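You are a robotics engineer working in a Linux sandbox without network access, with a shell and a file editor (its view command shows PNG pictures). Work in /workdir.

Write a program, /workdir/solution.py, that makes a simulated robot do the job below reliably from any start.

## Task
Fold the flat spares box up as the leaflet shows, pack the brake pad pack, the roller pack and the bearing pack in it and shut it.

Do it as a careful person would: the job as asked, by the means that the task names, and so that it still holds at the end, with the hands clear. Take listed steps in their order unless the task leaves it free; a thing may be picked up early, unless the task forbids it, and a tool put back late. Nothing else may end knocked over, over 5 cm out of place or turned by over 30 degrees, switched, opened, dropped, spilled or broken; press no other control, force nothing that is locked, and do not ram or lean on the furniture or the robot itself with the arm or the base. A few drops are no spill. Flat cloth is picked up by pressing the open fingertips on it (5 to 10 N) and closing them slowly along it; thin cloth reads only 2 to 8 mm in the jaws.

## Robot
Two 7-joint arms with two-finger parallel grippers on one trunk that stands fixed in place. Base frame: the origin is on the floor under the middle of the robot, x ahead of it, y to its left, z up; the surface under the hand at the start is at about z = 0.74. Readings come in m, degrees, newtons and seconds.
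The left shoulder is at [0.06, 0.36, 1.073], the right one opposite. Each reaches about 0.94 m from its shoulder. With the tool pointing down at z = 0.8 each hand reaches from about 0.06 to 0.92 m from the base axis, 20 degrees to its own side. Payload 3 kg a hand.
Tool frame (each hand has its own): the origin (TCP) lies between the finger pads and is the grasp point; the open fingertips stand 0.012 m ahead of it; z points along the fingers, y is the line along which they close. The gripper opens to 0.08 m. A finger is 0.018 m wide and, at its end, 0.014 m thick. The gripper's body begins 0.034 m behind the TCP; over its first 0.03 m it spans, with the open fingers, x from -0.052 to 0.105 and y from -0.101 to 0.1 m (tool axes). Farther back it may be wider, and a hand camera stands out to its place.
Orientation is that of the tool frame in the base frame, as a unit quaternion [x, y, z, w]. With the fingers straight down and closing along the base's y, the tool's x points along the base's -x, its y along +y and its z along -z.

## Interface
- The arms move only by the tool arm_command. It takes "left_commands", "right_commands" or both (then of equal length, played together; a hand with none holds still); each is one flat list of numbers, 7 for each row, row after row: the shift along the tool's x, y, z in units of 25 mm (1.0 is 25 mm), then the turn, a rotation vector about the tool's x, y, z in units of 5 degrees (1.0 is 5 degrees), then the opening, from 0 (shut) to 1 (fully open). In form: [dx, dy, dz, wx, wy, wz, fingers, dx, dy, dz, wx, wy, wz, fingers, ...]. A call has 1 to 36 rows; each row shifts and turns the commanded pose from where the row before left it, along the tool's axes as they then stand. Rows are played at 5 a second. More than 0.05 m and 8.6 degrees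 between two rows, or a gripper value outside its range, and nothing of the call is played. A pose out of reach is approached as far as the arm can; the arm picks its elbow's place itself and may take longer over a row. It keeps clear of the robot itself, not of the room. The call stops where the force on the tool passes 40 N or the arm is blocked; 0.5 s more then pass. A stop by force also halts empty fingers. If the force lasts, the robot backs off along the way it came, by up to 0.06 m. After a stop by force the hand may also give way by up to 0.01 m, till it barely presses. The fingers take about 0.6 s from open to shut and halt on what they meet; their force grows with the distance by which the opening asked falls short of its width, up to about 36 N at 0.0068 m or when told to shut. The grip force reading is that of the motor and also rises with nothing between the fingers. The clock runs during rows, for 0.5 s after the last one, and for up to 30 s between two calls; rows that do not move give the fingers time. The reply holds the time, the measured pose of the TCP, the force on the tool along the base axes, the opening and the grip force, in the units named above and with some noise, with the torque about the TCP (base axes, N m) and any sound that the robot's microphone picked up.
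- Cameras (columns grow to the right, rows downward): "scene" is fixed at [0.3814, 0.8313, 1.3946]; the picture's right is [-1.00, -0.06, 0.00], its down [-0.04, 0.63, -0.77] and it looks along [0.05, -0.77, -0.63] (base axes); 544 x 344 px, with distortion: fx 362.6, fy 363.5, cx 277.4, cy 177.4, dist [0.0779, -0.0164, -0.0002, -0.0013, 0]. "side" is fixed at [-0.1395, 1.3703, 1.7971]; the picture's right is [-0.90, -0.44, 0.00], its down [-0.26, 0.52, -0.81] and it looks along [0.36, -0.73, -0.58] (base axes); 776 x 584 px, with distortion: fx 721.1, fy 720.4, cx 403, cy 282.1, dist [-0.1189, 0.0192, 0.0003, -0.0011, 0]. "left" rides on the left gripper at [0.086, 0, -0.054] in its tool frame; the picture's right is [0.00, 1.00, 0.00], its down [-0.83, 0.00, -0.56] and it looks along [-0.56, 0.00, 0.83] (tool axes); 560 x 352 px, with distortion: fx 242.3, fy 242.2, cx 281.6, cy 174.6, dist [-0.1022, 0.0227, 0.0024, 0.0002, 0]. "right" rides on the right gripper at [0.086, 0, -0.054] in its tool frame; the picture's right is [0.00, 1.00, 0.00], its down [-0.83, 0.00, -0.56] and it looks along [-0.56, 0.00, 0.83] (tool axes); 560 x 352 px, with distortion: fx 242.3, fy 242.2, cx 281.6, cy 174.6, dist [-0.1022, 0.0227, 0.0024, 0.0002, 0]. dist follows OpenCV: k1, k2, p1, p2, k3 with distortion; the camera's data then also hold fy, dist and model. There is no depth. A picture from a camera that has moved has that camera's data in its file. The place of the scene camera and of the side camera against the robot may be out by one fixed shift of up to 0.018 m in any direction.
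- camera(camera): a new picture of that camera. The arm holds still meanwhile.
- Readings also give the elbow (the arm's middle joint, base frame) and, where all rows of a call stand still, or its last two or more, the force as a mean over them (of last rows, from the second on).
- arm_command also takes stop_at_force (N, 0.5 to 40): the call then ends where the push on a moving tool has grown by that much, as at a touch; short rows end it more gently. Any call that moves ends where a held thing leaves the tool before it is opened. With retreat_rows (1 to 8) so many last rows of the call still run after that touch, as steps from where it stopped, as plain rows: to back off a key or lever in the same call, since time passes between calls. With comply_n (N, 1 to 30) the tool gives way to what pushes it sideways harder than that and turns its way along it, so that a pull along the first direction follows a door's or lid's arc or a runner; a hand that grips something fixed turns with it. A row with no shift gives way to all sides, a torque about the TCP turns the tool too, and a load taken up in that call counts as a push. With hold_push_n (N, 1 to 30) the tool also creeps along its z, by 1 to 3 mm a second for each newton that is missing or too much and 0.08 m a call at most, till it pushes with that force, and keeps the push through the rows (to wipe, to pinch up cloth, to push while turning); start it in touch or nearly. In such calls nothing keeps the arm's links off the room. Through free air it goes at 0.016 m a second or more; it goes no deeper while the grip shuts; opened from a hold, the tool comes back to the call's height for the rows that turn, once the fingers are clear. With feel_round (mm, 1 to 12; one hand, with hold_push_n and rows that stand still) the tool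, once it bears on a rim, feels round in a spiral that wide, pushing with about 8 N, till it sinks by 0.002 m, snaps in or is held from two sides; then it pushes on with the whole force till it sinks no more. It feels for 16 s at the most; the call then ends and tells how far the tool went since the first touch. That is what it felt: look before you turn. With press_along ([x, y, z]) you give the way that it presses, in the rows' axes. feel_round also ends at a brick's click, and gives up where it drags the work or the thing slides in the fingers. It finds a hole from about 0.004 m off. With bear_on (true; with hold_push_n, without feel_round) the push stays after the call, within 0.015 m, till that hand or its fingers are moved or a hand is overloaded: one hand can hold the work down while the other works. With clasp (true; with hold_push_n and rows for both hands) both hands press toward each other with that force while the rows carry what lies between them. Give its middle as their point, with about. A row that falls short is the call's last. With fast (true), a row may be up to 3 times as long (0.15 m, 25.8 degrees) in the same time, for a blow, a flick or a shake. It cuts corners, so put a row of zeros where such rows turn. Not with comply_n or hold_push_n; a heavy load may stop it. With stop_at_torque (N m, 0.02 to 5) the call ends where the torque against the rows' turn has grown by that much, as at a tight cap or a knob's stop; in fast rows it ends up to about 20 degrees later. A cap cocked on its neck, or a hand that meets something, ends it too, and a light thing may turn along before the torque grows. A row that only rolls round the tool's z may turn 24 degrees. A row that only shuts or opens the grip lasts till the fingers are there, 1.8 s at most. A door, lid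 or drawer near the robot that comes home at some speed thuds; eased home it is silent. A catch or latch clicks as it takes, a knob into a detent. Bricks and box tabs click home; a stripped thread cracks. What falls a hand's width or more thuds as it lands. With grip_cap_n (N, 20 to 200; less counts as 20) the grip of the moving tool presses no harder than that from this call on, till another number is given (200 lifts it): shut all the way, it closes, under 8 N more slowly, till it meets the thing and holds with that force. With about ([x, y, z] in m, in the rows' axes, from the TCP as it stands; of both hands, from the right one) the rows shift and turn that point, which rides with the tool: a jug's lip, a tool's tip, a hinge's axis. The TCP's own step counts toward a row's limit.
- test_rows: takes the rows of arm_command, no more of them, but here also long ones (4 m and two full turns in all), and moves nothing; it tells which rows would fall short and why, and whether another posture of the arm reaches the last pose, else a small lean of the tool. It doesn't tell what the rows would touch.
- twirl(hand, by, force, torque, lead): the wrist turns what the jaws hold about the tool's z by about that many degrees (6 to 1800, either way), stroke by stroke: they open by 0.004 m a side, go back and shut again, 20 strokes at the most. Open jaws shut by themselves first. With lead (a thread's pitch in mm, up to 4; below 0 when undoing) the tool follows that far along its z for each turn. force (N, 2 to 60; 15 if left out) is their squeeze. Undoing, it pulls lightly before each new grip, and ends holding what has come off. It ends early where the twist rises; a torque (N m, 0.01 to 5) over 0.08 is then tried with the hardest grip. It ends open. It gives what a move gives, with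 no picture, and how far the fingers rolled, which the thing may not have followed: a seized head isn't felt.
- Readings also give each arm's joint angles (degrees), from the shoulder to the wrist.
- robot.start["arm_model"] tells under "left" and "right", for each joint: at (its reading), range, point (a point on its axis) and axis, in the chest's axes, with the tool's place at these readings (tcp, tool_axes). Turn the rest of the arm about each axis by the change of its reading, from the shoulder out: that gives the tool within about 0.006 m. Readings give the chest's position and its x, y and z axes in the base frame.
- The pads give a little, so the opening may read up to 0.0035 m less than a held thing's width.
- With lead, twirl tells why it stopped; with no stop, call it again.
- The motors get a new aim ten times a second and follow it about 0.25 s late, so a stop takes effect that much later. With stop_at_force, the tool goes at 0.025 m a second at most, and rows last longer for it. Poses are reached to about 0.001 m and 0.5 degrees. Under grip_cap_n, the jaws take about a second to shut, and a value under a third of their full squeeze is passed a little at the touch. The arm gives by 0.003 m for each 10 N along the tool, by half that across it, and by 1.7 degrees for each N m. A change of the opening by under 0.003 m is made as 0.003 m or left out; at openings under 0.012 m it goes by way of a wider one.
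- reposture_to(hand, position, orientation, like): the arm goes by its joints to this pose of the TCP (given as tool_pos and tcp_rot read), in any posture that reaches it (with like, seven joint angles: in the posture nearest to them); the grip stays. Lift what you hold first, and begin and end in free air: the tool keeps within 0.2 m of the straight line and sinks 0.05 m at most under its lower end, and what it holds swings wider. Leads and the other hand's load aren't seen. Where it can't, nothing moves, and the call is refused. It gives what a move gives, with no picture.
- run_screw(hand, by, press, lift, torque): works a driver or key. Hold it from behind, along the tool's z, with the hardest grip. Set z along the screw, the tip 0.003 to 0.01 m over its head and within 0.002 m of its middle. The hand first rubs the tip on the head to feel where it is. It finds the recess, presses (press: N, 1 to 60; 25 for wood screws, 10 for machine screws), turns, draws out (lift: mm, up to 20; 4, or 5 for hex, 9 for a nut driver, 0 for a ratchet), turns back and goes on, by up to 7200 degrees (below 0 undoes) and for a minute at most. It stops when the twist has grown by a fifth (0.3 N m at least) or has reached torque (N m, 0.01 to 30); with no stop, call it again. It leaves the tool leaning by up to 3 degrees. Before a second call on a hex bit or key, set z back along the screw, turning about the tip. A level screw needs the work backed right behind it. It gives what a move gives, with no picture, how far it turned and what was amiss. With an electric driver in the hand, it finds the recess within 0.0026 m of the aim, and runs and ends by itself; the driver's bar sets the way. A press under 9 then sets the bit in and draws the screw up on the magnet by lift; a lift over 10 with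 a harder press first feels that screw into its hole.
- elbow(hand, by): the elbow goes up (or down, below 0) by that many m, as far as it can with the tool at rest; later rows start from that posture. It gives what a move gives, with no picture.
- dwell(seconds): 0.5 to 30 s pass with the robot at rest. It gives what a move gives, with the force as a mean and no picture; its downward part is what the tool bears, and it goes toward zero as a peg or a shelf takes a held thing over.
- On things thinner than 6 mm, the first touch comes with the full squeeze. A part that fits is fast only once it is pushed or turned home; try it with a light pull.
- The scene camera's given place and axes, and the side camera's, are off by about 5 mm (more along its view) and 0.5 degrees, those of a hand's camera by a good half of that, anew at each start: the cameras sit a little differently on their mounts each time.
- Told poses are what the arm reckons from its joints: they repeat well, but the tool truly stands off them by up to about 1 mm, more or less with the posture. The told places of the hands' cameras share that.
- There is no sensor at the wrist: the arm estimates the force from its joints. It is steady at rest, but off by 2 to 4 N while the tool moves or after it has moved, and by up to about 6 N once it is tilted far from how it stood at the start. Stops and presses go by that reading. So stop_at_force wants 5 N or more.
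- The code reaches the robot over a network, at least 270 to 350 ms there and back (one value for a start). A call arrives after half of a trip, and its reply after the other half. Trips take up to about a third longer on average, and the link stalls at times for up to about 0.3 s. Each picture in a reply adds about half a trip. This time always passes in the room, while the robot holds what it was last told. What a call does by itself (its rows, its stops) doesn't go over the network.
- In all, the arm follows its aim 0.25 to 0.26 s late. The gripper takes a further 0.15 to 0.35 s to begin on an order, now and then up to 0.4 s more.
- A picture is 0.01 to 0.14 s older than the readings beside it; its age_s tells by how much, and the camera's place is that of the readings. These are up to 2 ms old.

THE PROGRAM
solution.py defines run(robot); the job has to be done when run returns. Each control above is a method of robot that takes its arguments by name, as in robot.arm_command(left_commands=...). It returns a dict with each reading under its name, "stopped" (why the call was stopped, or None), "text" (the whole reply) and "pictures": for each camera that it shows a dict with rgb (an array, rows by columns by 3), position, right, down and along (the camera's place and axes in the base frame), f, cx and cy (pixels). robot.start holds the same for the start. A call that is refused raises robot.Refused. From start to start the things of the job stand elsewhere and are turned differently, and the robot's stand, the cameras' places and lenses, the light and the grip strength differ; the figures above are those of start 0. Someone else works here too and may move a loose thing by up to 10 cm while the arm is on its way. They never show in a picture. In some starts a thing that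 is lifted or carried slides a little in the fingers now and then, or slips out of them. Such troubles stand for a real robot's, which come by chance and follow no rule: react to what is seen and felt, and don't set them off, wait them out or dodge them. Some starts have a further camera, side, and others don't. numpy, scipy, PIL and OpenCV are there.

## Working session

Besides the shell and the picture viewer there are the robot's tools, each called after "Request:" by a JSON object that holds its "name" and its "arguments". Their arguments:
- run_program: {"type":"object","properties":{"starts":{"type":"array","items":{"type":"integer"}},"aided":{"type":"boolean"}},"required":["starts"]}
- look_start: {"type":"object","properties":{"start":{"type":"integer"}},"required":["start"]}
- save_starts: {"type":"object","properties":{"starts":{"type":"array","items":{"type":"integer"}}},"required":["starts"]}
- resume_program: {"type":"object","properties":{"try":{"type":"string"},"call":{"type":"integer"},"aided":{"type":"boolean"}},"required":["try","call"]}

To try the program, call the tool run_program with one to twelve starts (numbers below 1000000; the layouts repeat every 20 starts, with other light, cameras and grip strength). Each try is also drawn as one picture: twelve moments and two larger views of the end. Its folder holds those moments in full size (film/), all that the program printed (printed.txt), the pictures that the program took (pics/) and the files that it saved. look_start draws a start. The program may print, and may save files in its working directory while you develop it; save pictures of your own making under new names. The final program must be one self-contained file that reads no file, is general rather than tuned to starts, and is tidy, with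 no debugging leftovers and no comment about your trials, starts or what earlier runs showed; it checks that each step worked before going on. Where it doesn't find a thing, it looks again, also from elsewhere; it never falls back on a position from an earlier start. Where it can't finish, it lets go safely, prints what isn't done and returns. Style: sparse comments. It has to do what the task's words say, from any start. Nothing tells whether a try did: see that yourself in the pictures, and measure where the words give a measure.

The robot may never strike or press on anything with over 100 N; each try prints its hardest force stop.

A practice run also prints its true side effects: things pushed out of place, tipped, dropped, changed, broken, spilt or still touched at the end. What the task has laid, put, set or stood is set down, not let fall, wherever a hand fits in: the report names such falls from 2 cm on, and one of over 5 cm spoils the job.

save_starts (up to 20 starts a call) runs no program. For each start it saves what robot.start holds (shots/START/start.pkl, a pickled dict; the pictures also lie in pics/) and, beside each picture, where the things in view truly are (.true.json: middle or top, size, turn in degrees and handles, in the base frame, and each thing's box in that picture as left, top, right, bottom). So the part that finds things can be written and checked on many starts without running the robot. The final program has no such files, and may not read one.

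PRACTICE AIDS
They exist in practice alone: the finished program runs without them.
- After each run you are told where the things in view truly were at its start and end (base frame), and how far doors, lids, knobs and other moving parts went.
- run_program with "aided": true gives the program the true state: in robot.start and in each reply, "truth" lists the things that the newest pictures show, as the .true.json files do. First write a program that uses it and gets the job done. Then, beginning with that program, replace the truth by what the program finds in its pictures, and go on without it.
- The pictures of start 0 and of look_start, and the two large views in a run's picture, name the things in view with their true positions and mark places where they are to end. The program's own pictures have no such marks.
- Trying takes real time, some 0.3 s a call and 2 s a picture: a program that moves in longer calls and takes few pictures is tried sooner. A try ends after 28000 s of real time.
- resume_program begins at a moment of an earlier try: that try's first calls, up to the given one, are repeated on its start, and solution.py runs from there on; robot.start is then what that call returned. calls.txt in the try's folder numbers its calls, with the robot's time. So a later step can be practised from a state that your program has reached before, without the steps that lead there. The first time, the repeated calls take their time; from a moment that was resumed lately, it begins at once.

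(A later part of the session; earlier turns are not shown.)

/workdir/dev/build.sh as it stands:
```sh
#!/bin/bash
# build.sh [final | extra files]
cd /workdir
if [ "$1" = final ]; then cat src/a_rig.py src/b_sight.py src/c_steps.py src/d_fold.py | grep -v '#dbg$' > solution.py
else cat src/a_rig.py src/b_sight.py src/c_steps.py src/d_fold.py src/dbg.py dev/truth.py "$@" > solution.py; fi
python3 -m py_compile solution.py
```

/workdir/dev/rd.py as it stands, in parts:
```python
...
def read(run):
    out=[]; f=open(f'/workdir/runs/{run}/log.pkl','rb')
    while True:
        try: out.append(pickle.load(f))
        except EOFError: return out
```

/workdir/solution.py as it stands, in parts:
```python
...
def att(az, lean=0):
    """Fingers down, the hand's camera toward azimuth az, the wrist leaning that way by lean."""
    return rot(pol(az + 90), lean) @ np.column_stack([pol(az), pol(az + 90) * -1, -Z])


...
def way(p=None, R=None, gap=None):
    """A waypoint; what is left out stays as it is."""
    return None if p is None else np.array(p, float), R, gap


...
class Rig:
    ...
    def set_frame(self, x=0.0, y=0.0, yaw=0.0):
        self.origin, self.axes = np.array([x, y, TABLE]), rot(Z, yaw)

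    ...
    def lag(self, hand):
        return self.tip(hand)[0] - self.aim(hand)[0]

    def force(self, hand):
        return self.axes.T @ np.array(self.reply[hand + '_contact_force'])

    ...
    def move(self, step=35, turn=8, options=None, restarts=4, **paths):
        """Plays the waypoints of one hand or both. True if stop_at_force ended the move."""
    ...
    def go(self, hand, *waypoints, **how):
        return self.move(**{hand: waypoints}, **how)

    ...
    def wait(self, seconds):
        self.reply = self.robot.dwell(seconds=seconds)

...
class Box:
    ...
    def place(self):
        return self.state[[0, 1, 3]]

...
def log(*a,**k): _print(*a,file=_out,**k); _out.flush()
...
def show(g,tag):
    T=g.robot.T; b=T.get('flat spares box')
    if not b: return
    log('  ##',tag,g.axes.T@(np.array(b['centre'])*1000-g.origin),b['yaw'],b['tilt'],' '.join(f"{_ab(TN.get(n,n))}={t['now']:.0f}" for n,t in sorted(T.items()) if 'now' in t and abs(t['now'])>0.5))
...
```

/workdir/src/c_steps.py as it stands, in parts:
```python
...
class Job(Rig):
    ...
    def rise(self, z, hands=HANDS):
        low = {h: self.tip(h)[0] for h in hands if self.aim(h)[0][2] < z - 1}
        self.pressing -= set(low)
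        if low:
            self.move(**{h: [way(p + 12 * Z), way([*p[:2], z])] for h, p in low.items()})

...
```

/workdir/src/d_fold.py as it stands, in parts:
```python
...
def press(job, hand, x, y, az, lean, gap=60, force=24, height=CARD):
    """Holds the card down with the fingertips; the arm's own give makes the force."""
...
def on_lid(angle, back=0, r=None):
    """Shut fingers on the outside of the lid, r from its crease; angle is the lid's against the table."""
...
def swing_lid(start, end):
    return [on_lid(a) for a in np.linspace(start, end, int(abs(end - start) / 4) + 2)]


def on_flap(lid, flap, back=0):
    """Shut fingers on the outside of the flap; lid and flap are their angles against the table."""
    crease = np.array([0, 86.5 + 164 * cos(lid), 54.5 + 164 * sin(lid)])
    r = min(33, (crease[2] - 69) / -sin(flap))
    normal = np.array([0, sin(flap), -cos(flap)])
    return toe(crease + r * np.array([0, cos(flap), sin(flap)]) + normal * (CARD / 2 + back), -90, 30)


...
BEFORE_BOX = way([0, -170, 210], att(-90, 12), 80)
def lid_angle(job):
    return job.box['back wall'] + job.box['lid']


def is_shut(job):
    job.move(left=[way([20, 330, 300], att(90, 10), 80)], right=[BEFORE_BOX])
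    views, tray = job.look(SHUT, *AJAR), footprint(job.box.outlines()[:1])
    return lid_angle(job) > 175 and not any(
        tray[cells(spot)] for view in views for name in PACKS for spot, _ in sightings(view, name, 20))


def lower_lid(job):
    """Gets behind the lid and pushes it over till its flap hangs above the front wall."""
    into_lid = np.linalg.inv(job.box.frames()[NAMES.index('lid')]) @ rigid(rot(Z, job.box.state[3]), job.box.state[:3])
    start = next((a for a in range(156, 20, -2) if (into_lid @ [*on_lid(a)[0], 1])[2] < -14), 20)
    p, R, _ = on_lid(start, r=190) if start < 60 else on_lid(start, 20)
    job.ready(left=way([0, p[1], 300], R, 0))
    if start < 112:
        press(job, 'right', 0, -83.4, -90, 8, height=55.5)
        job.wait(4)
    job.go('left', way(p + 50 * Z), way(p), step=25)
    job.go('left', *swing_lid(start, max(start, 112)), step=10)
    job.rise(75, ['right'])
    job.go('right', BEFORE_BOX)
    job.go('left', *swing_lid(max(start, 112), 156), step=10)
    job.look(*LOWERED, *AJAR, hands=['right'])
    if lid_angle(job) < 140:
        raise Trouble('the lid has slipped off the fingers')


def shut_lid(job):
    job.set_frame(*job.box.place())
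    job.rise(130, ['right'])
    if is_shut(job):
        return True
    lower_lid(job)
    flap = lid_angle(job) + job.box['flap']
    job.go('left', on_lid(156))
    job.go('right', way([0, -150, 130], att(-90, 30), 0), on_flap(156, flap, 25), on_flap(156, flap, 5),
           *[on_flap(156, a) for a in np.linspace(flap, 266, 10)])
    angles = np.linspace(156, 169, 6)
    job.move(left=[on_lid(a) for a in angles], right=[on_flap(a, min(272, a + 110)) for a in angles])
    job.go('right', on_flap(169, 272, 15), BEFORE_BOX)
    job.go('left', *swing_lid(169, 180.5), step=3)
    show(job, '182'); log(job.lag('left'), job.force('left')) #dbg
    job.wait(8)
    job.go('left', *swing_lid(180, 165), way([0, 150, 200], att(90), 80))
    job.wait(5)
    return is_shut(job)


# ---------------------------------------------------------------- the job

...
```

View /workdir/runs/088_start24/film.png

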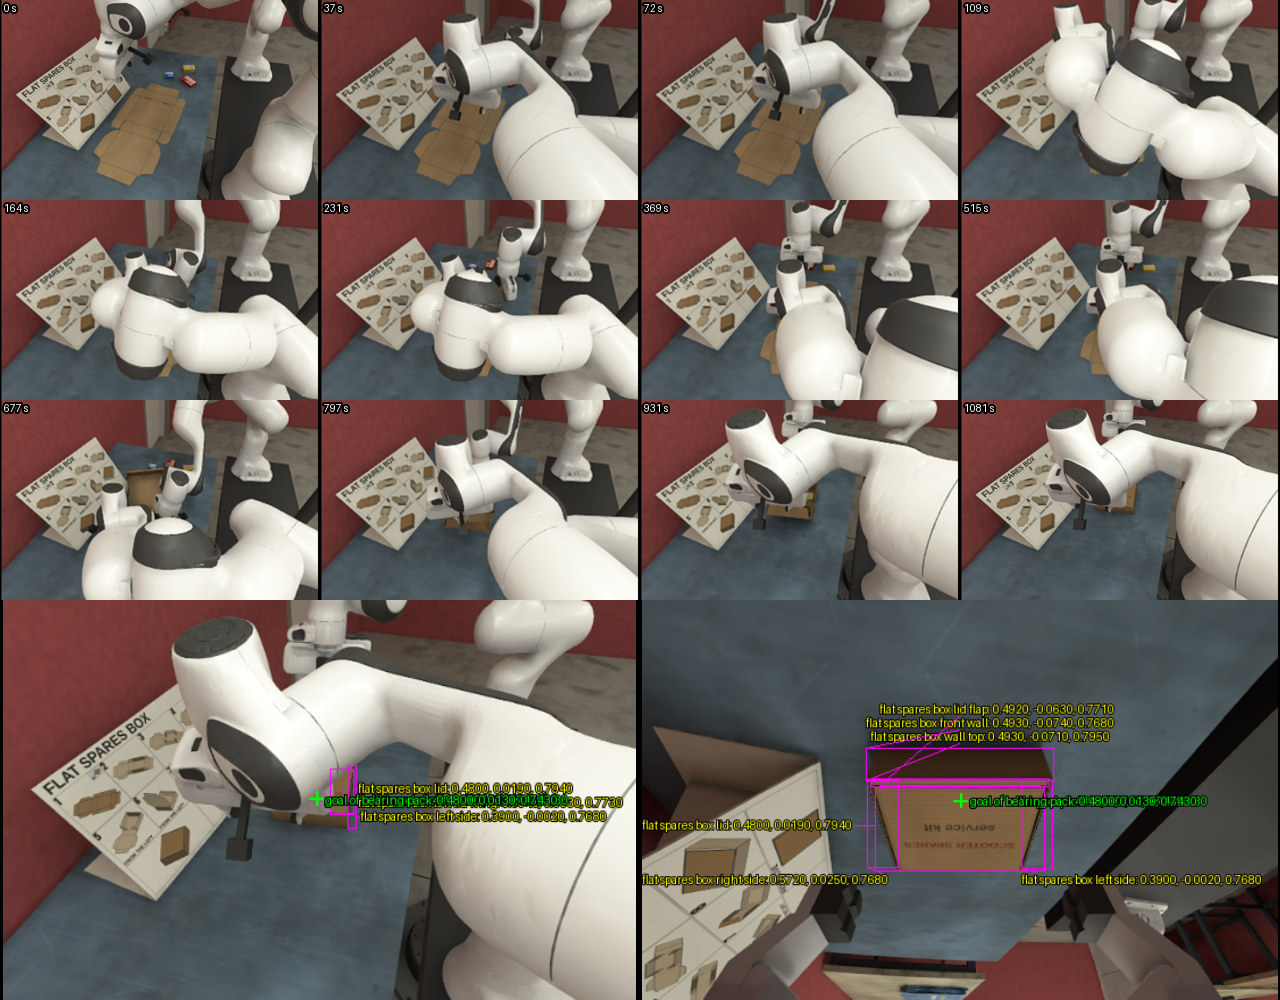

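```bash
cd /workdir; python3 - <<'P'
p='src/d_fold.py'; s=open(p).read()
old=s[s.index("def shut_lid(job):"):s.index("# ---------------------------------------------------------------- the job")]
new='''def tuck_lid(job):
    """The right hand turns the flap in behind the front wall, and the left one pushes the lid home."""
    flap = lid_angle(job) + job.box['flap']
    job.go('left', on_lid(156))
    job.go('right', way([0, -150, 130], att(-90, 30), 0), on_flap(156, flap, 25), on_flap(156, flap, 5),
           *[on_flap(156, a) for a in np.linspace(flap, 266, 10)])
    angles = np.linspace(156, 169, 6)
    job.move(left=[on_lid(a) for a in angles], right=[on_flap(a, min(272, a + 110)) for a in angles])
    job.go('right', on_flap(169, 272, 15), BEFORE_BOX)
    job.go('left', *swing_lid(169, 180.5), step=3)
    show(job, '182'); log(job.lag('left'), job.force('left')) #dbg
    job.wait(8)
    job.go('left', *swing_lid(180, 165), way([0, 150, 200], att(90), 80))
    job.wait(5)


def shut_lid(job):
    job.set_frame(*job.box.place())
    job.rise(130, ['right'])
    if not is_shut(job):
        lower_lid(job)
        tuck_lid(job)
        if not is_shut(job):
            return False
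    press_front(job, -4)
    job.rise(130, ['right'])
    shut = is_shut(job); show(job, 'end'); return shut #dbg
    return is_shut(job)


'''
s=s.replace(old,new)
s=s.replace('''        press(job, 'right', 0, -83.4, -90, 8, height=55.5)
        job.wait(4)
''','''        press_front(job, 8)
''')
s=s.replace('''def lower_lid(job):''','''def press_front(job, lean):
    """Bears on the rolled front wall, which holds the box and seats the inner wall's tabs."""
    press(job, 'right', 0, -83.4, -90, lean, height=55.5)
    job.wait(4)


def lower_lid(job):''')
open(p,'w').write(s)
p='src/c_steps.py'; s=open(p).read()
s=s.replace("[way(p + 12 * Z), way([*p[:2], z])] for h, p in low.items()","[way(p), way(p + 12 * Z), way([*p[:2], z])] for h, p in low.items()")
open(p,'w').write(s)
P
dev/build.sh final; grep -n "log(\|show(" solution.py | grep -v "np.log\|self.log\|view.log"; wc solution.py; cat dev/smokeall.sh; sed -n 1,60p dev/smoke.py
```

```text
 1503  9039 69025 solution.py
cd /workdir; for r in 067_start{0,5,7,8,11,16} 068_start{1,3,4,6,9,10,12} $MORE; do python3 dev/smoke.py $r 2>&1 | tail -12 | grep -v "raise_back_wall  l sig 0.03"; done
"""kinematic mock: replays the survey of a logged run, then fakes everything; reports unreachable poses"""
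import sys,os; sys.path.insert(0,'/workdir/dev')
from rd import read
os.makedirs('/tmp/smoke',exist_ok=True); os.chdir('/tmp/smoke')
exec(open('/workdir/solution.py').read()); st=lambda *a:0
exec(open('/workdir/dev/kin.py').read()); import collections; W=collections.OrderedDict()
L=read(sys.argv[1]); pics=[o for n,kw,o in L if n=='camera']
def note(h,q,p):
    m=np.minimum(q-JOINT_LO,JOINT_HI-q); k=(cur[0].__name__+' '+' '.join(map(str,cur[1])),h[0]); w=W.setdefault(k,[9,999,0,999,-999,9,None])
    sg=sigma(h,q); sw=swivel(h,q)
    w[0]=min(w[0],sg); w[3]=min(w[3],sw); w[4]=max(w[4],sw)
    if p[2]<800: w[5]=min(w[5],sg)
    if m.min()<w[1]: w[1:3]=m.min(),m.argmin()+1; w[6]=p
def dev(h,a,b):
    P=np.array([(lambda T:T[:3,3]+12*T[:3,2])(link_frames(h,a+(b-a)*u)[-1]) for u in np.linspace(0,1,21)]); S=np.linspace(P[0],P[-1],41)
    d=np.linalg.norm(P[:,None]-S,axis=2).min(1); k=d.argmax()
    if d.max()>55 or len(sys.argv)>2: _print('\n  posture',cur[0].__name__,h[0],'dq %.0f dev %.0f'%(np.abs(a-b).max(),d.max()),P[0].round(),P[k].round(),P[-1].round(),'zmin %.0f'%(P[:,2].min()-740),end='')
class Fake:
    Refused=KeyError; start=L[0][2]
    def __init__(s): s.r={k:v for k,v in s.start.items() if k not in('pictures','truth')}; s.r['stopped']=None; s.poses=[]
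    def camera(s,camera): return pics.pop(0) if pics else 1/0
    def dwell(s,seconds): s.r['t']+=seconds; return dict(s.r)
    def reposture_to(s,hand,position,orientation,like): dev(hand,np.array(s.r[hand+'_joint angles']),np.array(like)); s.r[hand+'_tool_pos']=position; s.r[hand+'_tcp_rot']=orientation; s.r['t']+=3; s.r[hand+'_joint angles']=q=track(hand,np.array(like),1000*np.array(position),Rotation.from_quat(orientation).as_matrix()); note(hand,q,1000*np.array(position)); return dict(s.r)
    def arm_command(s,**kw):
        for h in HANDS:
            if h+'_commands' not in kw: continue
            p=1000*np.array(s.r[h+'_tool_pos']); R=Rotation.from_quat(s.r[h+'_tcp_rot']).as_matrix(); rows=np.reshape(kw[h+'_commands'],(-1,7))
            for r in rows:
                assert np.linalg.norm(r[:3])<2 and np.linalg.norm(r[3:6])*5<8.6 and 0<=r[6]<=1,r
                p=p+R@r[:3]*25; R=R@Rotation.from_rotvec(np.radians(r[3:6]*5)).as_matrix()
                s.r[h+'_joint angles']=q=track(h,np.array(s.r[h+'_joint angles'],float),p,R); note(h,q,p)
            s.r[h+'_tool_pos']=p/1000; s.r[h+'_tcp_rot']=Rotation.from_matrix(R).as_quat()
            s.r[h+'_finger_gap']=max(r[6]*80,job.packs and h=='right' and 47*(cur[0] in(clear_away,pack_in)) or 9*(cur[0] in(raise_back_wall,stand_tray,lock_front)))/1000
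            s.r[h+'_contact_force']=[0,0,4*max(0,743+12-p[2])]
        s.r['heard']='click'; s.r['t']+=0.2*len(rows)+0.9; return dict(s.r)
cur=[None]; job=Job(Logged(Fake())); real=Job.look; seen=set()
def look(g,*gs,hands=HANDS):
    if cur[0] is survey: return real(g,*gs,hands=hands)
    for n,v in (gs[0] if gs else {}).items():
        k=(cur[0],n,cur[1]); g.box[n]=v if np.size(v)==1 else (15 if v[1]==40 else min(v[1]-1,90) if k in seen else g.box[n]); seen.add(k)
    if cur[0] is lock_front: g.box['front wall']=90 if 'L' in seen else 40; g.box['wall top']=g.box['inner wall']=0; seen.add('L')
    if cur[0] is raise_back_wall and gs[0] is LAID: g.box['base']=34
    if cur[0] is stand_tray: g.box['back wall']=32*(gs[0] is STANDING); g.box['base']=34*(gs[0] is LAID)
    g.set_frame(*g.box.place()); return []
Job.look=look; _cal=Job.calibrate; Job.calibrate=lambda g,v: v and _cal(g,v)
see_pack=lambda g,n: (setattr(g.packs[n],'score',1),g.packs[n])[1]
_le=lift_edge
def lift_edge(*a):
    try: return _le(*a)
    except Trouble: return 0
_in=Job.insist
def ins(g,what,step,*a,**k):
    cur[:]=[step,a]; c=f'/tmp/smoke/{sys.argv[1]}.pkl'
    if step is survey and os.path.exists(c):
        d,r=pickle.load(open(c,'rb')); g.__dict__.update(d); g.robot._r.r=r; g.reply=dict(r); g.bench=Bench(g.table)
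    else: _in(g,what,step,*a,**k)
    if step is survey: pickle.dump(({k:v for k,v in g.__dict__.items() if k not in('robot','reply')},g.robot._r.r),open(c,'wb'))
    cur[:]=[type('after_'+step.__name__,(),{}),()]
    if step is survey: _print(sys.argv[1],g.bench.flat,end=' ')
Job.insist=ins
```

Request:
{"name": "run_program", "arguments": {"starts": [100,101,102,103,104,105,106,107,108,109]}}

```text
start 100: the program ran to its end; ended at 975 s after 442 calls; force stops 0; side effects: none; picture: runs/089_start100/film.png
truly, at the start (base frame, m): flat spares box middle [0.424, 0.101, 0.741], turned 28.0 degrees; brake pad pack middle [0.5, -0.187, 0.75], turned 162.0 degrees; flat spares box inside top [0.424, 0.102, 0.743], turned 28.0 degrees; roller pack middle [0.398, -0.166, 0.75], turned -122.0 degrees; bearing pack middle [0.308, -0.127, 0.749], turned -135.0 degrees; flat spares box right side middle [0.528, 0.157, 0.741], turned to 0.0 degrees (shut 90.0, open 0.0); leaflet middle [0.738, 0.221, 0.873], turned -100.0 degrees; flat spares box right front ear middle [0.582, 0.057, 0.741], turned to -0.0 degrees (shut 90.0, open 0.0); flat spares box inner wall middle [0.506, -0.051, 0.741], turned to -0.0 degrees (shut 90.0, open 0.0); flat spares box right back ear middle [0.475, 0.256, 0.741], turned to 0.0 degrees (shut 90.0, open 0.0); flat spares box left front ear middle [0.374, -0.054, 0.741], turned to -0.0 degrees (shut 90.0, open 0.0); flat spares box front wall middle [0.478, 0.001, 0.741], turned to -0.0 degrees (shut 90.0, open 0.0); flat spares box wall top middle [0.492, -0.025, 0.741], turned to -0.0 degrees (shut 90.0, open 0.0); flat spares box back wall middle [0.371, 0.2, 0.741], turned to -0.0 degrees (shut 90.0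, open 0.0); flat spares box left side middle [0.32, 0.045, 0.741], turned to 0.0 degrees (shut 90.0, open 0.0); flat spares box right lid wing middle [0.413, 0.349, 0.741], turned to 0.0 degrees (shut 90.0, open 0.0)
truly, at the end (base frame, m): flat spares box middle [0.482, 0.009, 0.741], turned 8.0 degrees; brake pad pack middle [0.513, -0.013, 0.753], turned -81.0 degrees; flat spares box inside top [0.482, 0.011, 0.743], turned 8.0 degrees; roller pack middle [0.443, -0.014, 0.753], turned -172.0 degrees; bearing pack middle [0.476, 0.055, 0.752], turned -82.0 degrees; flat spares box wall top middle [0.494, -0.074, 0.795], turned to 88.8 degrees (shut 90.0, open 0.0); flat spares box front wall middle [0.494, -0.077, 0.768], turned to 89.5 degrees (shut 90.0, open 0.0); flat spares box inner wall middle [0.493, -0.07, 0.769], turned to 91.6 degrees (shut 90.0, open 0.0); flat spares box lid flap middle [0.493, -0.066, 0.77], turned to 85.3 degrees (shut 90.0, open 0.0); flat spares box left front ear middle [0.432, -0.082, 0.768], turned to 89.6 degrees (shut 90.0, open 0.0); flat spares box right front ear middle [0.555, -0.065, 0.768], turned to 89.6 degrees (shut 90.0, open 0.0); flat spares box lid middle [0.481, 0.016, 0.793], turned to 93.2 degrees (shut 90.0, open 0.0); flat spares box left lid wing middle [0.395, 0.001, 0.772], turned to 89.7 degrees (shut 90.0, open 0.0); flat spares box right lid wing middle [0.568, 0.025, 0.772], turned to 89.3 degrees (shut 90.0, open 0.0); flat spares box left side middle [0.391, -0.004, 0.768], turned to 89.5 degrees (shut 90.0, open 0.0); flat spares box right side middle [0.573, 0.022, 0.768], turned to 89.5 degrees (shut 90.0, open 0.0)
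truly, parts that move: flat spares box right side turns from 90 (shut) to 0 (open) degrees: 0 at the start, 0 to 156.4 on the way, 89.5 at the end; flat spares box right front ear turns from 90 (shut) to 0 (open) degrees: -0 at the start, -64 to 138 on the way, 89.6 at the end; flat spares box inner wall turns from 90 (shut) to 0 (open) degrees: -0 at the start, -0.7 to 120.6 on the way, 91.6 at the end; flat spares box right back ear turns from 90 (shut) to 0 (open) degrees: 0 at the start, -61.6 to 156.9 on the way, 89.6 at the end; flat spares box left front ear turns from 90 (shut) to 0 (open) degrees: -0 at the start, -68.4 to 137.5 on the way, 89.6 at the end; flat spares box front wall turns from 90 (shut) to 0 (open) degrees: -0 at the start, -0.1 to 91.1 on the way, 89.5 at the end; flat spares box wall top turns from 90 (shut) to 0 (open) degrees: -0 at the start, -1 to 90.1 on the way, 88.8 at the end; flat spares box back wall turns from 90 (shut) to 0 (open) degrees: -0 at the start, -2.1 to 90.5 on the way, 87.7 at the end
The box is folded, packed and shut.

start 101: the program ran to its end; ended at 295 s after 167 calls; force stops 0; side effects: none; picture: runs/089_start101/film.png
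truly, at the start (base frame, m): flat spares box middle [0.468, 0.262, 0.741], turned -5.0 degrees; brake pad pack middle [0.381, -0.174, 0.75], turned 15.0 degrees; flat spares box inside top [0.468, 0.263, 0.743], turned -5.0 degrees; roller pack middle [0.529, -0.141, 0.75], turned -27.0 degrees; bearing pack middle [0.407, -0.078, 0.749], turned 32.0 degrees; flat spares box left side middle [0.35, 0.272, 0.741], turned to 0.0 degrees (shut 90.0, open 0.0); flat spares box front wall middle [0.458, 0.149, 0.741], turned to -0.0 degrees (shut 90.0, open 0.0); flat spares box back wall middle [0.478, 0.374, 0.741], turned to -0.0 degrees (shut 90.0, open 0.0); flat spares box right side middle [0.586, 0.251, 0.741], turned to 0.0 degrees (shut 90.0, open 0.0); flat spares box wall top middle [0.455, 0.119, 0.741], turned to -0.0 degrees (shut 90.0, open 0.0); flat spares box left front ear middle [0.34, 0.16, 0.741], turned to -0.0 degrees (shut 90.0, open 0.0); flat spares box left back ear middle [0.361, 0.384, 0.741], turned to 0.0 degrees (shut 90.0, open 0.0); flat spares box right front ear middle [0.575, 0.139, 0.741], turned to -0.0 degrees (shut 90.0, open 0.0); flat spares box inner wall middle [0.452, 0.09, 0.741], turned to -0.0 degrees (shut 90.0, open 0.0); flat spares box right back ear middle [0.596, 0.363, 0.741], turned to 0.0 degrees (shut 90.0, open 0.0); leaflet middle [0.751, 0.251, 0.873], turned -102.0 degrees
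truly, at the end (base frame, m): flat spares box middle [0.468, 0.262, 0.741], turned -5.0 degrees; brake pad pack middle [0.322, -0.149, 0.75], turned 14.0 degrees; flat spares box inside top [0.468, 0.263, 0.743], turned -5.0 degrees; roller pack middle [0.529, -0.141, 0.75], turned -27.0 degrees; bearing pack middle [0.407, -0.078, 0.749], turned 32.0 degrees; flat spares box left side middle [0.35, 0.272, 0.741], turned to 0.0 degrees (shut 90.0, open 0.0); flat spares box back wall middle [0.478, 0.374, 0.741], turned to -0.0 degrees (shut 90.0, open 0.0); flat spares box left back ear middle [0.361, 0.384, 0.741], turned to 0.0 degrees (shut 90.0, open 0.0); flat spares box front wall middle [0.458, 0.149, 0.741], turned to -0.0 degrees (shut 90.0, open 0.0); flat spares box left front ear middle [0.34, 0.16, 0.741], turned to -0.0 degrees (shut 90.0, open 0.0); flat spares box right side middle [0.586, 0.251, 0.741], turned to 0.0 degrees (shut 90.0, open 0.0); flat spares box wall top middle [0.455, 0.119, 0.741], turned to -0.0 degrees (shut 90.0, open 0.0); flat spares box right back ear middle [0.596, 0.363, 0.741], turned to 0.0 degrees (shut 90.0, open 0.0); flat spares box lid middle [0.488, 0.482, 0.741], turned to 0.0 degrees (shut 90.0, open 0.0); flat spares box left lid wing middle [0.381, 0.495, 0.741], turned to 0.0 degrees (shut 90.0, open 0.0); flat spares box inner wall middle [0.452, 0.09, 0.741], turned to -0.0 degrees (shut 90.0, open 0.0)
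truly, parts that move: flat spares box left side turns from 90 (shut) to 0 (open) degrees: 0 at the start, 0 to 0 on the way, 0 at the end; flat spares box front wall turns from 90 (shut) to 0 (open) degrees: -0 at the start, -0 to -0 on the way, -0 at the end; flat spares box back wall turns from 90 (shut) to 0 (open) degrees: -0 at the start, -0 to -0 on the way, -0 at the end; flat spares box right side turns from 90 (shut) to 0 (open) degrees: 0 at the start, 0 to 0 on the way, 0 at the end; flat spares box wall top turns from 90 (shut) to 0 (open) degrees: -0 at the start, -0 to -0 on the way, -0 at the end; flat spares box left front ear turns from 90 (shut) to 0 (open) degrees: -0 at the start, -0 to -0 on the way, -0 at the end; flat spares box left back ear turns from 90 (shut) to 0 (open) degrees: 0 at the start, 0 to 0 on the way, 0 at the end; flat spares box right front ear turns from 90 (shut) to 0 (open) degrees: -0 at the start, -0 to -0 on the way, -0 at the end
Not done yet: move the brake pad pack out of the way (the brake pad pack is nowhere in sight).
Not done yet: move the brake pad pack out of the way (the brake pad pack is nowhere in sight).
Not done yet: move the brake pad pack out of the way (the brake pad pack is nowhere in sight).
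Not done yet: move the brake pad pack out of the way (the brake pad pack is nowhere in sight).
Not done yet: move the brake pad pack out of the way (the brake pad pack is nowhere in sight).
Not done yet: move the brake pad pack out of the way (the brake pad pack is nowhere in sight).
Stopped; not done: move the brake pad pack out of the way, and the steps after it.

start 102: the program ran to its end; ended at 964 s after 432 calls; force stops 0; side effects: none; picture: runs/089_start102/film.png
truly, at the start (base frame, m): flat spares box middle [0.449, 0.109, 0.741], turned -1.0 degrees; brake pad pack middle [0.438, -0.238, 0.75], turned -107.0 degrees; flat spares box inside top [0.449, 0.111, 0.743], turned -1.0 degrees; roller pack middle [0.619, -0.097, 0.75], turned -83.0 degrees; bearing pack middle [0.553, -0.288, 0.749], turned -136.0 degrees; leaflet middle [0.822, 0.07, 0.873], turned -86.0 degrees; flat spares box right back ear middle [0.568, 0.221, 0.741], turned to 0.0 degrees (shut 90.0, open 0.0); flat spares box right side middle [0.568, 0.108, 0.741], turned to 0.0 degrees (shut 90.0, open 0.0); flat spares box right lid wing middle [0.559, 0.333, 0.741], turned to 0.0 degrees (shut 90.0, open 0.0); flat spares box right front ear middle [0.566, -0.004, 0.741], turned to -0.0 degrees (shut 90.0, open 0.0); flat spares box back wall middle [0.45, 0.223, 0.741], turned to -0.0 degrees (shut 90.0, open 0.0); flat spares box lid middle [0.451, 0.331, 0.741], turned to 0.0 degrees (shut 90.0, open 0.0); flat spares box front wall middle [0.448, -0.004, 0.741], turned to -0.0 degrees (shut 90.0, open 0.0); flat spares box wall top middle [0.448, -0.034, 0.741], turned to -0.0 degrees (shut 90.0, open 0.0); flat spares box inner wall middle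 [0.448, -0.063, 0.741], turned to -0.0 degrees (shut 90.0, open 0.0); flat spares box left back ear middle [0.332, 0.223, 0.741], turned to 0.0 degrees (shut 90.0, open 0.0)
truly, at the end (base frame, m): flat spares box middle [0.482, 0.011, 0.741], turned 8.0 degrees; brake pad pack middle [0.514, -0.011, 0.753], turned -82.0 degrees; flat spares box inside top [0.482, 0.012, 0.743], turned 8.0 degrees; roller pack middle [0.445, -0.012, 0.753], turned -171.0 degrees; bearing pack middle [0.477, 0.057, 0.752], turned -82.0 degrees; flat spares box wall top middle [0.494, -0.072, 0.795], turned to 89.6 degrees (shut 90.0, open 0.0); flat spares box front wall middle [0.495, -0.075, 0.768], turned to 89.5 degrees (shut 90.0, open 0.0); flat spares box inner wall middle [0.494, -0.069, 0.768], turned to 90.9 degrees (shut 90.0, open 0.0); flat spares box lid flap middle [0.493, -0.064, 0.77], turned to 85.2 degrees (shut 90.0, open 0.0); flat spares box left front ear middle [0.433, -0.081, 0.768], turned to 89.6 degrees (shut 90.0, open 0.0); flat spares box right front ear middle [0.556, -0.063, 0.768], turned to 89.6 degrees (shut 90.0, open 0.0); flat spares box lid middle [0.481, 0.018, 0.793], turned to 93.2 degrees (shut 90.0, open 0.0); flat spares box left lid wing middle [0.396, 0.002, 0.772], turned to 90.3 degrees (shut 90.0, open 0.0); flat spares box right lid wing middle [0.568, 0.027, 0.773], turned to 88.8 degrees (shut 90.0, open 0.0); flat spares box left side middle [0.391, -0.003, 0.768], turned to 89.5 degrees (shut 90.0, open 0.0); flat spares box right side middle [0.573, 0.024, 0.768], turned to 89.5 degrees (shut 90.0, open 0.0)
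truly, parts that move: flat spares box right back ear turns from 90 (shut) to 0 (open) degrees: 0 at the start, -61.8 to 159.6 on the way, 89.5 at the end; flat spares box right side turns from 90 (shut) to 0 (open) degrees: 0 at the start, 0 to 156.2 on the way, 89.5 at the end; flat spares box right lid wing turns from 90 (shut) to 0 (open) degrees: 0 at the start, 0 to 149.9 on the way, 88.8 at the end; flat spares box right front ear turns from 90 (shut) to 0 (open) degrees: -0 at the start, -63.3 to 138.6 on the way, 89.6 at the end; flat spares box back wall turns from 90 (shut) to 0 (open) degrees: -0 at the start, -0.6 to 90.5 on the way, 87.7 at the end; flat spares box lid turns from 90 (shut) to 0 (open) degrees: 0 at the start, -1.1 to 93.3 on the way, 93.2 at the end; flat spares box front wall turns from 90 (shut) to 0 (open) degrees: -0 at the start, -0 to 91.2 on the way, 89.5 at the end; flat spares box wall top turns from 90 (shut) to 0 (open) degrees: -0 at the start, -1.1 to 89.6 on the way, 89.6 at the end
Not done yet: fold up the near wing.
The box is folded, packed and shut.

start 103: the program ran to its end; ended at 955 s after 444 calls; force stops 1, the hardest at 40 N; side effects: none; picture: runs/089_start103/film.png
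truly, at the start (base frame, m): flat spares box middle [0.412, 0.055, 0.741], turned 7.0 degrees; brake pad pack middle [0.333, -0.18, 0.75], turned 125.0 degrees; flat spares box inside top [0.411, 0.057, 0.743], turned 7.0 degrees; roller pack middle [0.462, -0.253, 0.75], turned 105.0 degrees; bearing pack middle [0.593, -0.128, 0.749], turned 89.0 degrees; flat spares box right back ear middle [0.514, 0.182, 0.741], turned to 0.0 degrees (shut 90.0, open 0.0); flat spares box back wall middle [0.397, 0.168, 0.741], turned to -0.0 degrees (shut 90.0, open 0.0); flat spares box right lid wing middle [0.489, 0.292, 0.741], turned to 0.0 degrees (shut 90.0, open 0.0); flat spares box right side middle [0.529, 0.071, 0.741], turned to 0.0 degrees (shut 90.0, open 0.0); flat spares box lid middle [0.383, 0.275, 0.741], turned to 0.0 degrees (shut 90.0, open 0.0); leaflet middle [0.751, 0.285, 0.873], turned -78.0 degrees; flat spares box inner wall middle [0.434, -0.116, 0.741], turned to -0.0 degrees (shut 90.0, open 0.0); flat spares box left back ear middle [0.28, 0.152, 0.741], turned to 0.0 degrees (shut 90.0, open 0.0); flat spares box right front ear middle [0.543, -0.041, 0.741], turned to -0.0 degrees (shut 90.0, open 0.0); flat spares box lid flap middle [0.37, 0.377, 0.741], turned to 0.0 degrees (shut 90.0, open 0.0); flat spares box left lid wing middle [0.276, 0.264, 0.741], turned to 0.0 degrees (shut 90.0, open 0.0)
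truly, at the end (base frame, m): flat spares box middle [0.481, 0.009, 0.741], turned 8.0 degrees; brake pad pack middle [0.511, -0.012, 0.753], turned 98.0 degrees; flat spares box inside top [0.481, 0.011, 0.743], turned 8.0 degrees; roller pack middle [0.441, -0.014, 0.753], turned 9.0 degrees; bearing pack middle [0.474, 0.056, 0.752], turned 98.0 degrees; flat spares box wall top middle [0.493, -0.073, 0.794], turned to 90.7 degrees (shut 90.0, open 0.0); flat spares box front wall middle [0.493, -0.077, 0.768], turned to 89.5 degrees (shut 90.0, open 0.0); flat spares box lid flap middle [0.492, -0.066, 0.771], turned to 85.7 degrees (shut 90.0, open 0.0); flat spares box inner wall middle [0.492, -0.07, 0.768], turned to 89.8 degrees (shut 90.0, open 0.0); flat spares box left front ear middle [0.431, -0.082, 0.768], turned to 89.6 degrees (shut 90.0, open 0.0); flat spares box right front ear middle [0.555, -0.064, 0.768], turned to 89.6 degrees (shut 90.0, open 0.0); flat spares box lid middle [0.48, 0.016, 0.794], turned to 92.8 degrees (shut 90.0, open 0.0); flat spares box left lid wing middle [0.395, 0.001, 0.773], turned to 90.8 degrees (shut 90.0, open 0.0); flat spares box right lid wing middle [0.567, 0.025, 0.773], turned to 89.6 degrees (shut 90.0, open 0.0); flat spares box left side middle [0.39, -0.004, 0.768], turned to 89.4 degrees (shut 90.0, open 0.0); flat spares box right side middle [0.572, 0.022, 0.768], turned to 89.4 degrees (shut 90.0, open 0.0)
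truly, parts that move: flat spares box right back ear turns from 90 (shut) to 0 (open) degrees: 0 at the start, -61.7 to 157.4 on the way, 89.5 at the end; flat spares box back wall turns from 90 (shut) to 0 (open) degrees: -0 at the start, -0.4 to 90.5 on the way, 87.6 at the end; flat spares box right lid wing turns from 90 (shut) to 0 (open) degrees: 0 at the start, 0 to 151.8 on the way, 89.6 at the end; flat spares box right side turns from 90 (shut) to 0 (open) degrees: 0 at the start, 0 to 156.3 on the way, 89.4 at the end; flat spares box lid turns from 90 (shut) to 0 (open) degrees: 0 at the start, -1.1 to 92.9 on the way, 92.8 at the end; flat spares box inner wall turns from 90 (shut) to 0 (open) degrees: -0 at the start, -1.1 to 118.1 on the way, 89.8 at the end; flat spares box left back ear turns from 90 (shut) to 0 (open) degrees: 0 at the start, -68 to 159.9 on the way, 89.5 at the end; flat spares box right front ear turns from 90 (shut) to 0 (open) degrees: -0 at the start, -63.5 to 138.9 on the way, 89.6 at the end
Not done yet: fold up the far side wall (stopped in row 8 (right hand): the force on the tool passed its limit at 40 N (the readings are from after the stop); the commanded pose is now the measured one).
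The box is folded, packed and shut.

start 104: the program ran to its end; ended at 935 s after 419 calls; force stops 1, the hardest at 40 N; side effects: none; picture: runs/089_start104/film.png
truly, at the start (base frame, m): flat spares box middle [0.491, 0.104, 0.741], turned -5.0 degrees; brake pad pack middle [0.353, -0.164, 0.75], turned 145.0 degrees; flat spares box inside top [0.491, 0.106, 0.743], turned -5.0 degrees; roller pack middle [0.375, -0.283, 0.75], turned -162.0 degrees; bearing pack middle [0.473, -0.189, 0.749], turned -166.0 degrees; leaflet middle [0.776, 0.161, 0.873], turned -98.0 degrees; flat spares box right side middle [0.608, 0.094, 0.741], turned to 0.0 degrees (shut 90.0, open 0.0); flat spares box right back ear middle [0.618, 0.206, 0.741], turned to 0.0 degrees (shut 90.0, open 0.0); flat spares box right front ear middle [0.598, -0.018, 0.741], turned to -0.0 degrees (shut 90.0, open 0.0); flat spares box back wall middle [0.501, 0.217, 0.741], turned to -0.0 degrees (shut 90.0, open 0.0); flat spares box right lid wing middle [0.618, 0.318, 0.741], turned to 0.0 degrees (shut 90.0, open 0.0); flat spares box front wall middle [0.48, -0.008, 0.741], turned to -0.0 degrees (shut 90.0, open 0.0); flat spares box inner wall middle [0.475, -0.067, 0.741], turned to -0.0 degrees (shut 90.0, open 0.0); flat spares box wall top middle [0.478, -0.038, 0.741], turned to -0.0 degrees (shut 90.0, open 0.0); flat spares box lid middle [0.511, 0.325, 0.741], turned to 0.0 degrees (shut 90.0, open 0.0); flat spares box left side middle [0.373, 0.115, 0.741], turned to 0.0 degrees (shut 90.0, open 0.0)
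truly, at the end (base frame, m): flat spares box middle [0.482, 0.007, 0.741], turned 8.0 degrees; brake pad pack middle [0.512, -0.013, 0.753], turned 98.0 degrees; flat spares box inside top [0.482, 0.009, 0.743], turned 8.0 degrees; roller pack middle [0.442, -0.015, 0.753], turned -171.0 degrees; bearing pack middle [0.475, 0.053, 0.752], turned -172.0 degrees; flat spares box wall top middle [0.494, -0.075, 0.794], turned to 90.5 degrees (shut 90.0, open 0.0); flat spares box front wall middle [0.494, -0.079, 0.768], turned to 89.5 degrees (shut 90.0, open 0.0); flat spares box inner wall middle [0.493, -0.072, 0.768], turned to 90.0 degrees (shut 90.0, open 0.0); flat spares box lid flap middle [0.492, -0.068, 0.77], turned to 85.2 degrees (shut 90.0, open 0.0); flat spares box left front ear middle [0.432, -0.084, 0.768], turned to 89.6 degrees (shut 90.0, open 0.0); flat spares box right front ear middle [0.555, -0.067, 0.768], turned to 89.6 degrees (shut 90.0, open 0.0); flat spares box lid middle [0.481, 0.014, 0.793], turned to 93.2 degrees (shut 90.0, open 0.0); flat spares box left lid wing middle [0.396, -0.001, 0.772], turned to 90.7 degrees (shut 90.0, open 0.0); flat spares box right lid wing middle [0.568, 0.023, 0.772], turned to 88.6 degrees (shut 90.0, open 0.0); flat spares box left side middle [0.391, -0.005, 0.768], turned to 89.6 degrees (shut 90.0, open 0.0); flat spares box right side middle [0.573, 0.02, 0.768], turned to 89.6 degrees (shut 90.0, open 0.0)
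truly, parts that move: flat spares box right side turns from 90 (shut) to 0 (open) degrees: 0 at the start, 0 to 156 on the way, 89.6 at the end; flat spares box right back ear turns from 90 (shut) to 0 (open) degrees: 0 at the start, -61.8 to 156.2 on the way, 89.5 at the end; flat spares box right front ear turns from 90 (shut) to 0 (open) degrees: -0 at the start, -62.8 to 137.7 on the way, 89.6 at the end; flat spares box back wall turns from 90 (shut) to 0 (open) degrees: -0 at the start, -0.1 to 90.5 on the way, 87.7 at the end; flat spares box right lid wing turns from 90 (shut) to 0 (open) degrees: 0 at the start, 0 to 149.8 on the way, 88.6 at the end; flat spares box front wall turns from 90 (shut) to 0 (open) degrees: -0 at the start, -0 to 91.1 on the way, 89.5 at the end; flat spares box inner wall turns from 90 (shut) to 0 (open) degrees: -0 at the start, -0.6 to 120.7 on the way, 90 at the end; flat spares box wall top turns from 90 (shut) to 0 (open) degrees: -0 at the start, -0.9 to 93.9 on the way, 90.5 at the end
Not done yet: fold up the front wall (stopped in row 9 (left hand): the force on the tool passed its limit at 40 N (the readings are from after the stop); the commanded pose is now the measured one).
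The box is folded, packed and shut.

start 105: the program ran to its end; ended at 987 s after 446 calls; force stops 1, the hardest at 40 N; side effects: none; picture: runs/089_start105/film.png
truly, at the start (base frame, m): flat spares box middle [0.439, 0.104, 0.741], turned -6.0 degrees; brake pad pack middle [0.663, -0.103, 0.75], turned 98.0 degrees; flat spares box inside top [0.439, 0.106, 0.743], turned -6.0 degrees; roller pack middle [0.383, -0.188, 0.75], turned -46.0 degrees; bearing pack middle [0.543, -0.196, 0.749], turned 156.0 degrees; flat spares box back wall middle [0.451, 0.217, 0.741], turned to -0.0 degrees (shut 90.0, open 0.0); flat spares box right back ear middle [0.568, 0.204, 0.741], turned to 0.0 degrees (shut 90.0, open 0.0); flat spares box inner wall middle [0.422, -0.068, 0.741], turned to -0.0 degrees (shut 90.0, open 0.0); flat spares box lid middle [0.461, 0.324, 0.741], turned to 0.0 degrees (shut 90.0, open 0.0); leaflet middle [0.721, 0.184, 0.873], turned -87.0 degrees; flat spares box wall top middle [0.425, -0.038, 0.741], turned to -0.0 degrees (shut 90.0, open 0.0); flat spares box right side middle [0.557, 0.092, 0.741], turned to 0.0 degrees (shut 90.0, open 0.0); flat spares box right lid wing middle [0.569, 0.317, 0.741], turned to 0.0 degrees (shut 90.0, open 0.0); flat spares box left back ear middle [0.333, 0.228, 0.741], turned to 0.0 degrees (shut 90.0, open 0.0); flat spares box right front ear middle [0.545, -0.02, 0.741], turned to -0.0 degrees (shut 90.0, open 0.0); flat spares box front wall middle [0.428, -0.009, 0.741], turned to -0.0 degrees (shut 90.0, open 0.0)
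truly, at the end (base frame, m): flat spares box middle [0.481, 0.01, 0.741], turned 8.0 degrees; flat spares box inside top [0.48, 0.012, 0.743], turned 8.0 degrees; roller pack middle [0.442, -0.01, 0.753], turned -172.0 degrees; flat spares box wall top middle [0.492, -0.072, 0.795], turned to 90.1 degrees (shut 90.0, open 0.0); flat spares box front wall middle [0.493, -0.076, 0.768], turned to 89.5 degrees (shut 90.0, open 0.0); flat spares box inner wall middle [0.492, -0.069, 0.768], turned to 90.3 degrees (shut 90.0, open 0.0); flat spares box lid flap middle [0.491, -0.065, 0.77], turned to 85.3 degrees (shut 90.0, open 0.0); flat spares box left front ear middle [0.43, -0.081, 0.768], turned to 89.6 degrees (shut 90.0, open 0.0); flat spares box right front ear middle [0.554, -0.063, 0.768], turned to 89.6 degrees (shut 90.0, open 0.0); flat spares box lid middle [0.48, 0.017, 0.793], turned to 93.2 degrees (shut 90.0, open 0.0); flat spares box left lid wing middle [0.394, 0.002, 0.773], turned to 89.7 degrees (shut 90.0, open 0.0); flat spares box right lid wing middle [0.567, 0.027, 0.773], turned to 88.7 degrees (shut 90.0, open 0.0); flat spares box left side middle [0.39, -0.002, 0.768], turned to 89.4 degrees (shut 90.0, open 0.0); flat spares box right side middle [0.571, 0.023, 0.768], turned to 89.4 degrees (shut 90.0, open 0.0); flat spares box back wall middle [0.468, 0.097, 0.768], turned to 87.6 degrees (shut 90.0, open 0.0); flat spares box left back ear middle [0.407, 0.084, 0.768], turned to 89.5 degrees (shut 90.0, open 0.0)
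truly, parts that move: flat spares box back wall turns from 90 (shut) to 0 (open) degrees: -0 at the start, -1.8 to 90.5 on the way, 87.6 at the end; flat spares box right back ear turns from 90 (shut) to 0 (open) degrees: 0 at the start, -62.4 to 160 on the way, 89.5 at the end; flat spares box inner wall turns from 90 (shut) to 0 (open) degrees: -0 at the start, -0.9 to 120.8 on the way, 90.3 at the end; flat spares box lid turns from 90 (shut) to 0 (open) degrees: 0 at the start, -1.2 to 93.2 on the way, 93.2 at the end; flat spares box wall top turns from 90 (shut) to 0 (open) degrees: -0 at the start, -1.2 to 92.4 on the way, 90.1 at the end; flat spares box right side turns from 90 (shut) to 0 (open) degrees: 0 at the start, 0 to 156.5 on the way, 89.4 at the end; flat spares box right lid wing turns from 90 (shut) to 0 (open) degrees: 0 at the start, 0 to 150.5 on the way, 88.7 at the end; flat spares box left back ear turns from 90 (shut) to 0 (open) degrees: 0 at the start, -65.3 to 159.8 on the way, 89.5 at the end
Not done yet: fold in the back ears (stopped in row 12 (right hand): the force on the tool passed its limit at 40 N (the readings are from after the stop); the commanded pose is now the measured one).
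The box is folded, packed and shut.

start 106: the program ran to its end; ended at 948 s after 431 calls; force stops 0; side effects: none; picture: runs/089_start106/film.png
truly, at the start (base frame, m): flat spares box middle [0.466, 0.101, 0.741], turned -1.0 degrees; brake pad pack middle [0.499, -0.216, 0.75], turned 54.0 degrees; flat spares box inside top [0.466, 0.102, 0.743], turned -1.0 degrees; roller pack middle [0.345, -0.142, 0.75], turned -88.0 degrees; bearing pack middle [0.258, -0.203, 0.749], turned -64.0 degrees; flat spares box right side middle [0.584, 0.098, 0.741], turned to 0.0 degrees (shut 90.0, open 0.0); leaflet middle [0.79, 0.177, 0.873], turned -87.0 degrees; flat spares box right back ear middle [0.587, 0.211, 0.741], turned to 0.0 degrees (shut 90.0, open 0.0); flat spares box right front ear middle [0.582, -0.014, 0.741], turned to -0.0 degrees (shut 90.0, open 0.0); flat spares box back wall middle [0.469, 0.214, 0.741], turned to -0.0 degrees (shut 90.0, open 0.0); flat spares box front wall middle [0.464, -0.013, 0.741], turned to -0.0 degrees (shut 90.0, open 0.0); flat spares box wall top middle [0.463, -0.042, 0.741], turned to -0.0 degrees (shut 90.0, open 0.0); flat spares box inner wall middle [0.462, -0.072, 0.741], turned to -0.0 degrees (shut 90.0, open 0.0); flat spares box right lid wing middle [0.579, 0.323, 0.741], turned to 0.0 degrees (shut 90.0, open 0.0); flat spares box left side middle [0.348, 0.103, 0.741], turned to 0.0 degrees (shut 90.0, open 0.0); flat spares box lid middle [0.471, 0.322, 0.741], turned to 0.0 degrees (shut 90.0, open 0.0)
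truly, at the end (base frame, m): flat spares box middle [0.482, 0.011, 0.741], turned 8.0 degrees; brake pad pack middle [0.511, -0.009, 0.753], turned 99.0 degrees; flat spares box inside top [0.481, 0.013, 0.743], turned 8.0 degrees; roller pack middle [0.44, -0.01, 0.753], turned -171.0 degrees; bearing pack middle [0.474, 0.06, 0.752], turned 8.0 degrees; flat spares box wall top middle [0.493, -0.072, 0.795], turned to 90.0 degrees (shut 90.0, open 0.0); flat spares box front wall middle [0.494, -0.075, 0.768], turned to 89.5 degrees (shut 90.0, open 0.0); flat spares box lid flap middle [0.492, -0.064, 0.771], turned to 85.8 degrees (shut 90.0, open 0.0); flat spares box inner wall middle [0.493, -0.068, 0.768], turned to 90.4 degrees (shut 90.0, open 0.0); flat spares box left front ear middle [0.432, -0.08, 0.768], turned to 89.6 degrees (shut 90.0, open 0.0); flat spares box right front ear middle [0.555, -0.063, 0.768], turned to 89.6 degrees (shut 90.0, open 0.0); flat spares box lid middle [0.481, 0.018, 0.794], turned to 92.8 degrees (shut 90.0, open 0.0); flat spares box left lid wing middle [0.395, 0.003, 0.773], turned to 90.2 degrees (shut 90.0, open 0.0); flat spares box right lid wing middle [0.568, 0.027, 0.773], turned to 89.2 degrees (shut 90.0, open 0.0); flat spares box left side middle [0.391, -0.002, 0.768], turned to 89.4 degrees (shut 90.0, open 0.0); flat spares box right side middle [0.573, 0.024, 0.768], turned to 89.4 degrees (shut 90.0, open 0.0)
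truly, parts that move: flat spares box right side turns from 90 (shut) to 0 (open) degrees: 0 at the start, 0 to 156.4 on the way, 89.4 at the end; flat spares box right back ear turns from 90 (shut) to 0 (open) degrees: 0 at the start, -62.1 to 160.4 on the way, 89.5 at the end; flat spares box right front ear turns from 90 (shut) to 0 (open) degrees: -0 at the start, -63.8 to 141 on the way, 89.6 at the end; flat spares box back wall turns from 90 (shut) to 0 (open) degrees: -0 at the start, -0.9 to 90.5 on the way, 87.6 at the end; flat spares box front wall turns from 90 (shut) to 0 (open) degrees: -0 at the start, -0 to 91.2 on the way, 89.5 at the end; flat spares box wall top turns from 90 (shut) to 0 (open) degrees: -0 at the start, -0.9 to 90 on the way, 90 at the end; flat spares box inner wall turns from 90 (shut) to 0 (open) degrees: -0 at the start, -0.6 to 120.6 on the way, 90.4 at the end; flat spares box right lid wing turns from 90 (shut) to 0 (open) degrees: 0 at the start, 0 to 150.9 on the way, 89.2 at the end
The box is folded, packed and shut.

start 107: the program ran to its end; ended at 1143 s after 535 calls; force stops 0; side effects: none; picture: runs/089_start107/film.png
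truly, at the start (base frame, m): flat spares box middle [0.466, 0.185, 0.741], turned -32.0 degrees; brake pad pack middle [0.453, -0.246, 0.75], turned 30.0 degrees; flat spares box inside top [0.467, 0.186, 0.743], turned -32.0 degrees; roller pack middle [0.372, -0.147, 0.75], turned -93.0 degrees; bearing pack middle [0.587, -0.13, 0.749], turned 125.0 degrees; leaflet middle [0.835, 0.12, 0.873], turned -85.0 degrees; flat spares box right back ear middle [0.626, 0.217, 0.741], turned to 0.0 degrees (shut 90.0, open 0.0); flat spares box right side middle [0.566, 0.122, 0.741], turned to 0.0 degrees (shut 90.0, open 0.0); flat spares box right lid wing middle [0.677, 0.318, 0.741], turned to 0.0 degrees (shut 90.0, open 0.0); flat spares box right front ear middle [0.506, 0.027, 0.741], turned to -0.0 degrees (shut 90.0, open 0.0); flat spares box back wall middle [0.527, 0.281, 0.741], turned to -0.0 degrees (shut 90.0, open 0.0); flat spares box lid middle [0.584, 0.372, 0.741], turned to 0.0 degrees (shut 90.0, open 0.0); flat spares box inner wall middle [0.374, 0.039, 0.741], turned to -0.0 degrees (shut 90.0, open 0.0); flat spares box front wall middle [0.406, 0.089, 0.741], turned to -0.0 degrees (shut 90.0, open 0.0); flat spares box left back ear middle [0.427, 0.343, 0.741], turned to 0.0 degrees (shut 90.0, open 0.0); flat spares box wall top middle [0.39, 0.064, 0.741], turned to -0.0 degrees (shut 90.0, open 0.0)
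truly, at the end (base frame, m): flat spares box middle [0.482, 0.009, 0.741], turned 8.0 degrees; brake pad pack middle [0.513, -0.013, 0.753], turned 97.0 degrees; flat spares box inside top [0.482, 0.01, 0.743], turned 8.0 degrees; roller pack middle [0.445, -0.013, 0.753], turned -173.0 degrees; bearing pack middle [0.477, 0.055, 0.752], turned -174.0 degrees; flat spares box wall top middle [0.493, -0.074, 0.795], turned to 89.8 degrees (shut 90.0, open 0.0); flat spares box front wall middle [0.493, -0.077, 0.768], turned to 89.5 degrees (shut 90.0, open 0.0); flat spares box inner wall middle [0.492, -0.071, 0.768], turned to 90.4 degrees (shut 90.0, open 0.0); flat spares box lid flap middle [0.492, -0.066, 0.77], turned to 85.5 degrees (shut 90.0, open 0.0); flat spares box left front ear middle [0.431, -0.082, 0.768], turned to 89.6 degrees (shut 90.0, open 0.0); flat spares box right front ear middle [0.555, -0.066, 0.768], turned to 89.6 degrees (shut 90.0, open 0.0); flat spares box lid middle [0.481, 0.016, 0.793], turned to 93.2 degrees (shut 90.0, open 0.0); flat spares box left lid wing middle [0.395, 0.001, 0.773], turned to 90.1 degrees (shut 90.0, open 0.0); flat spares box right lid wing middle [0.568, 0.024, 0.773], turned to 89.9 degrees (shut 90.0, open 0.0); flat spares box left side middle [0.391, -0.003, 0.768], turned to 89.5 degrees (shut 90.0, open 0.0); flat spares box right side middle [0.573, 0.021, 0.768], turned to 89.5 degrees (shut 90.0, open 0.0)
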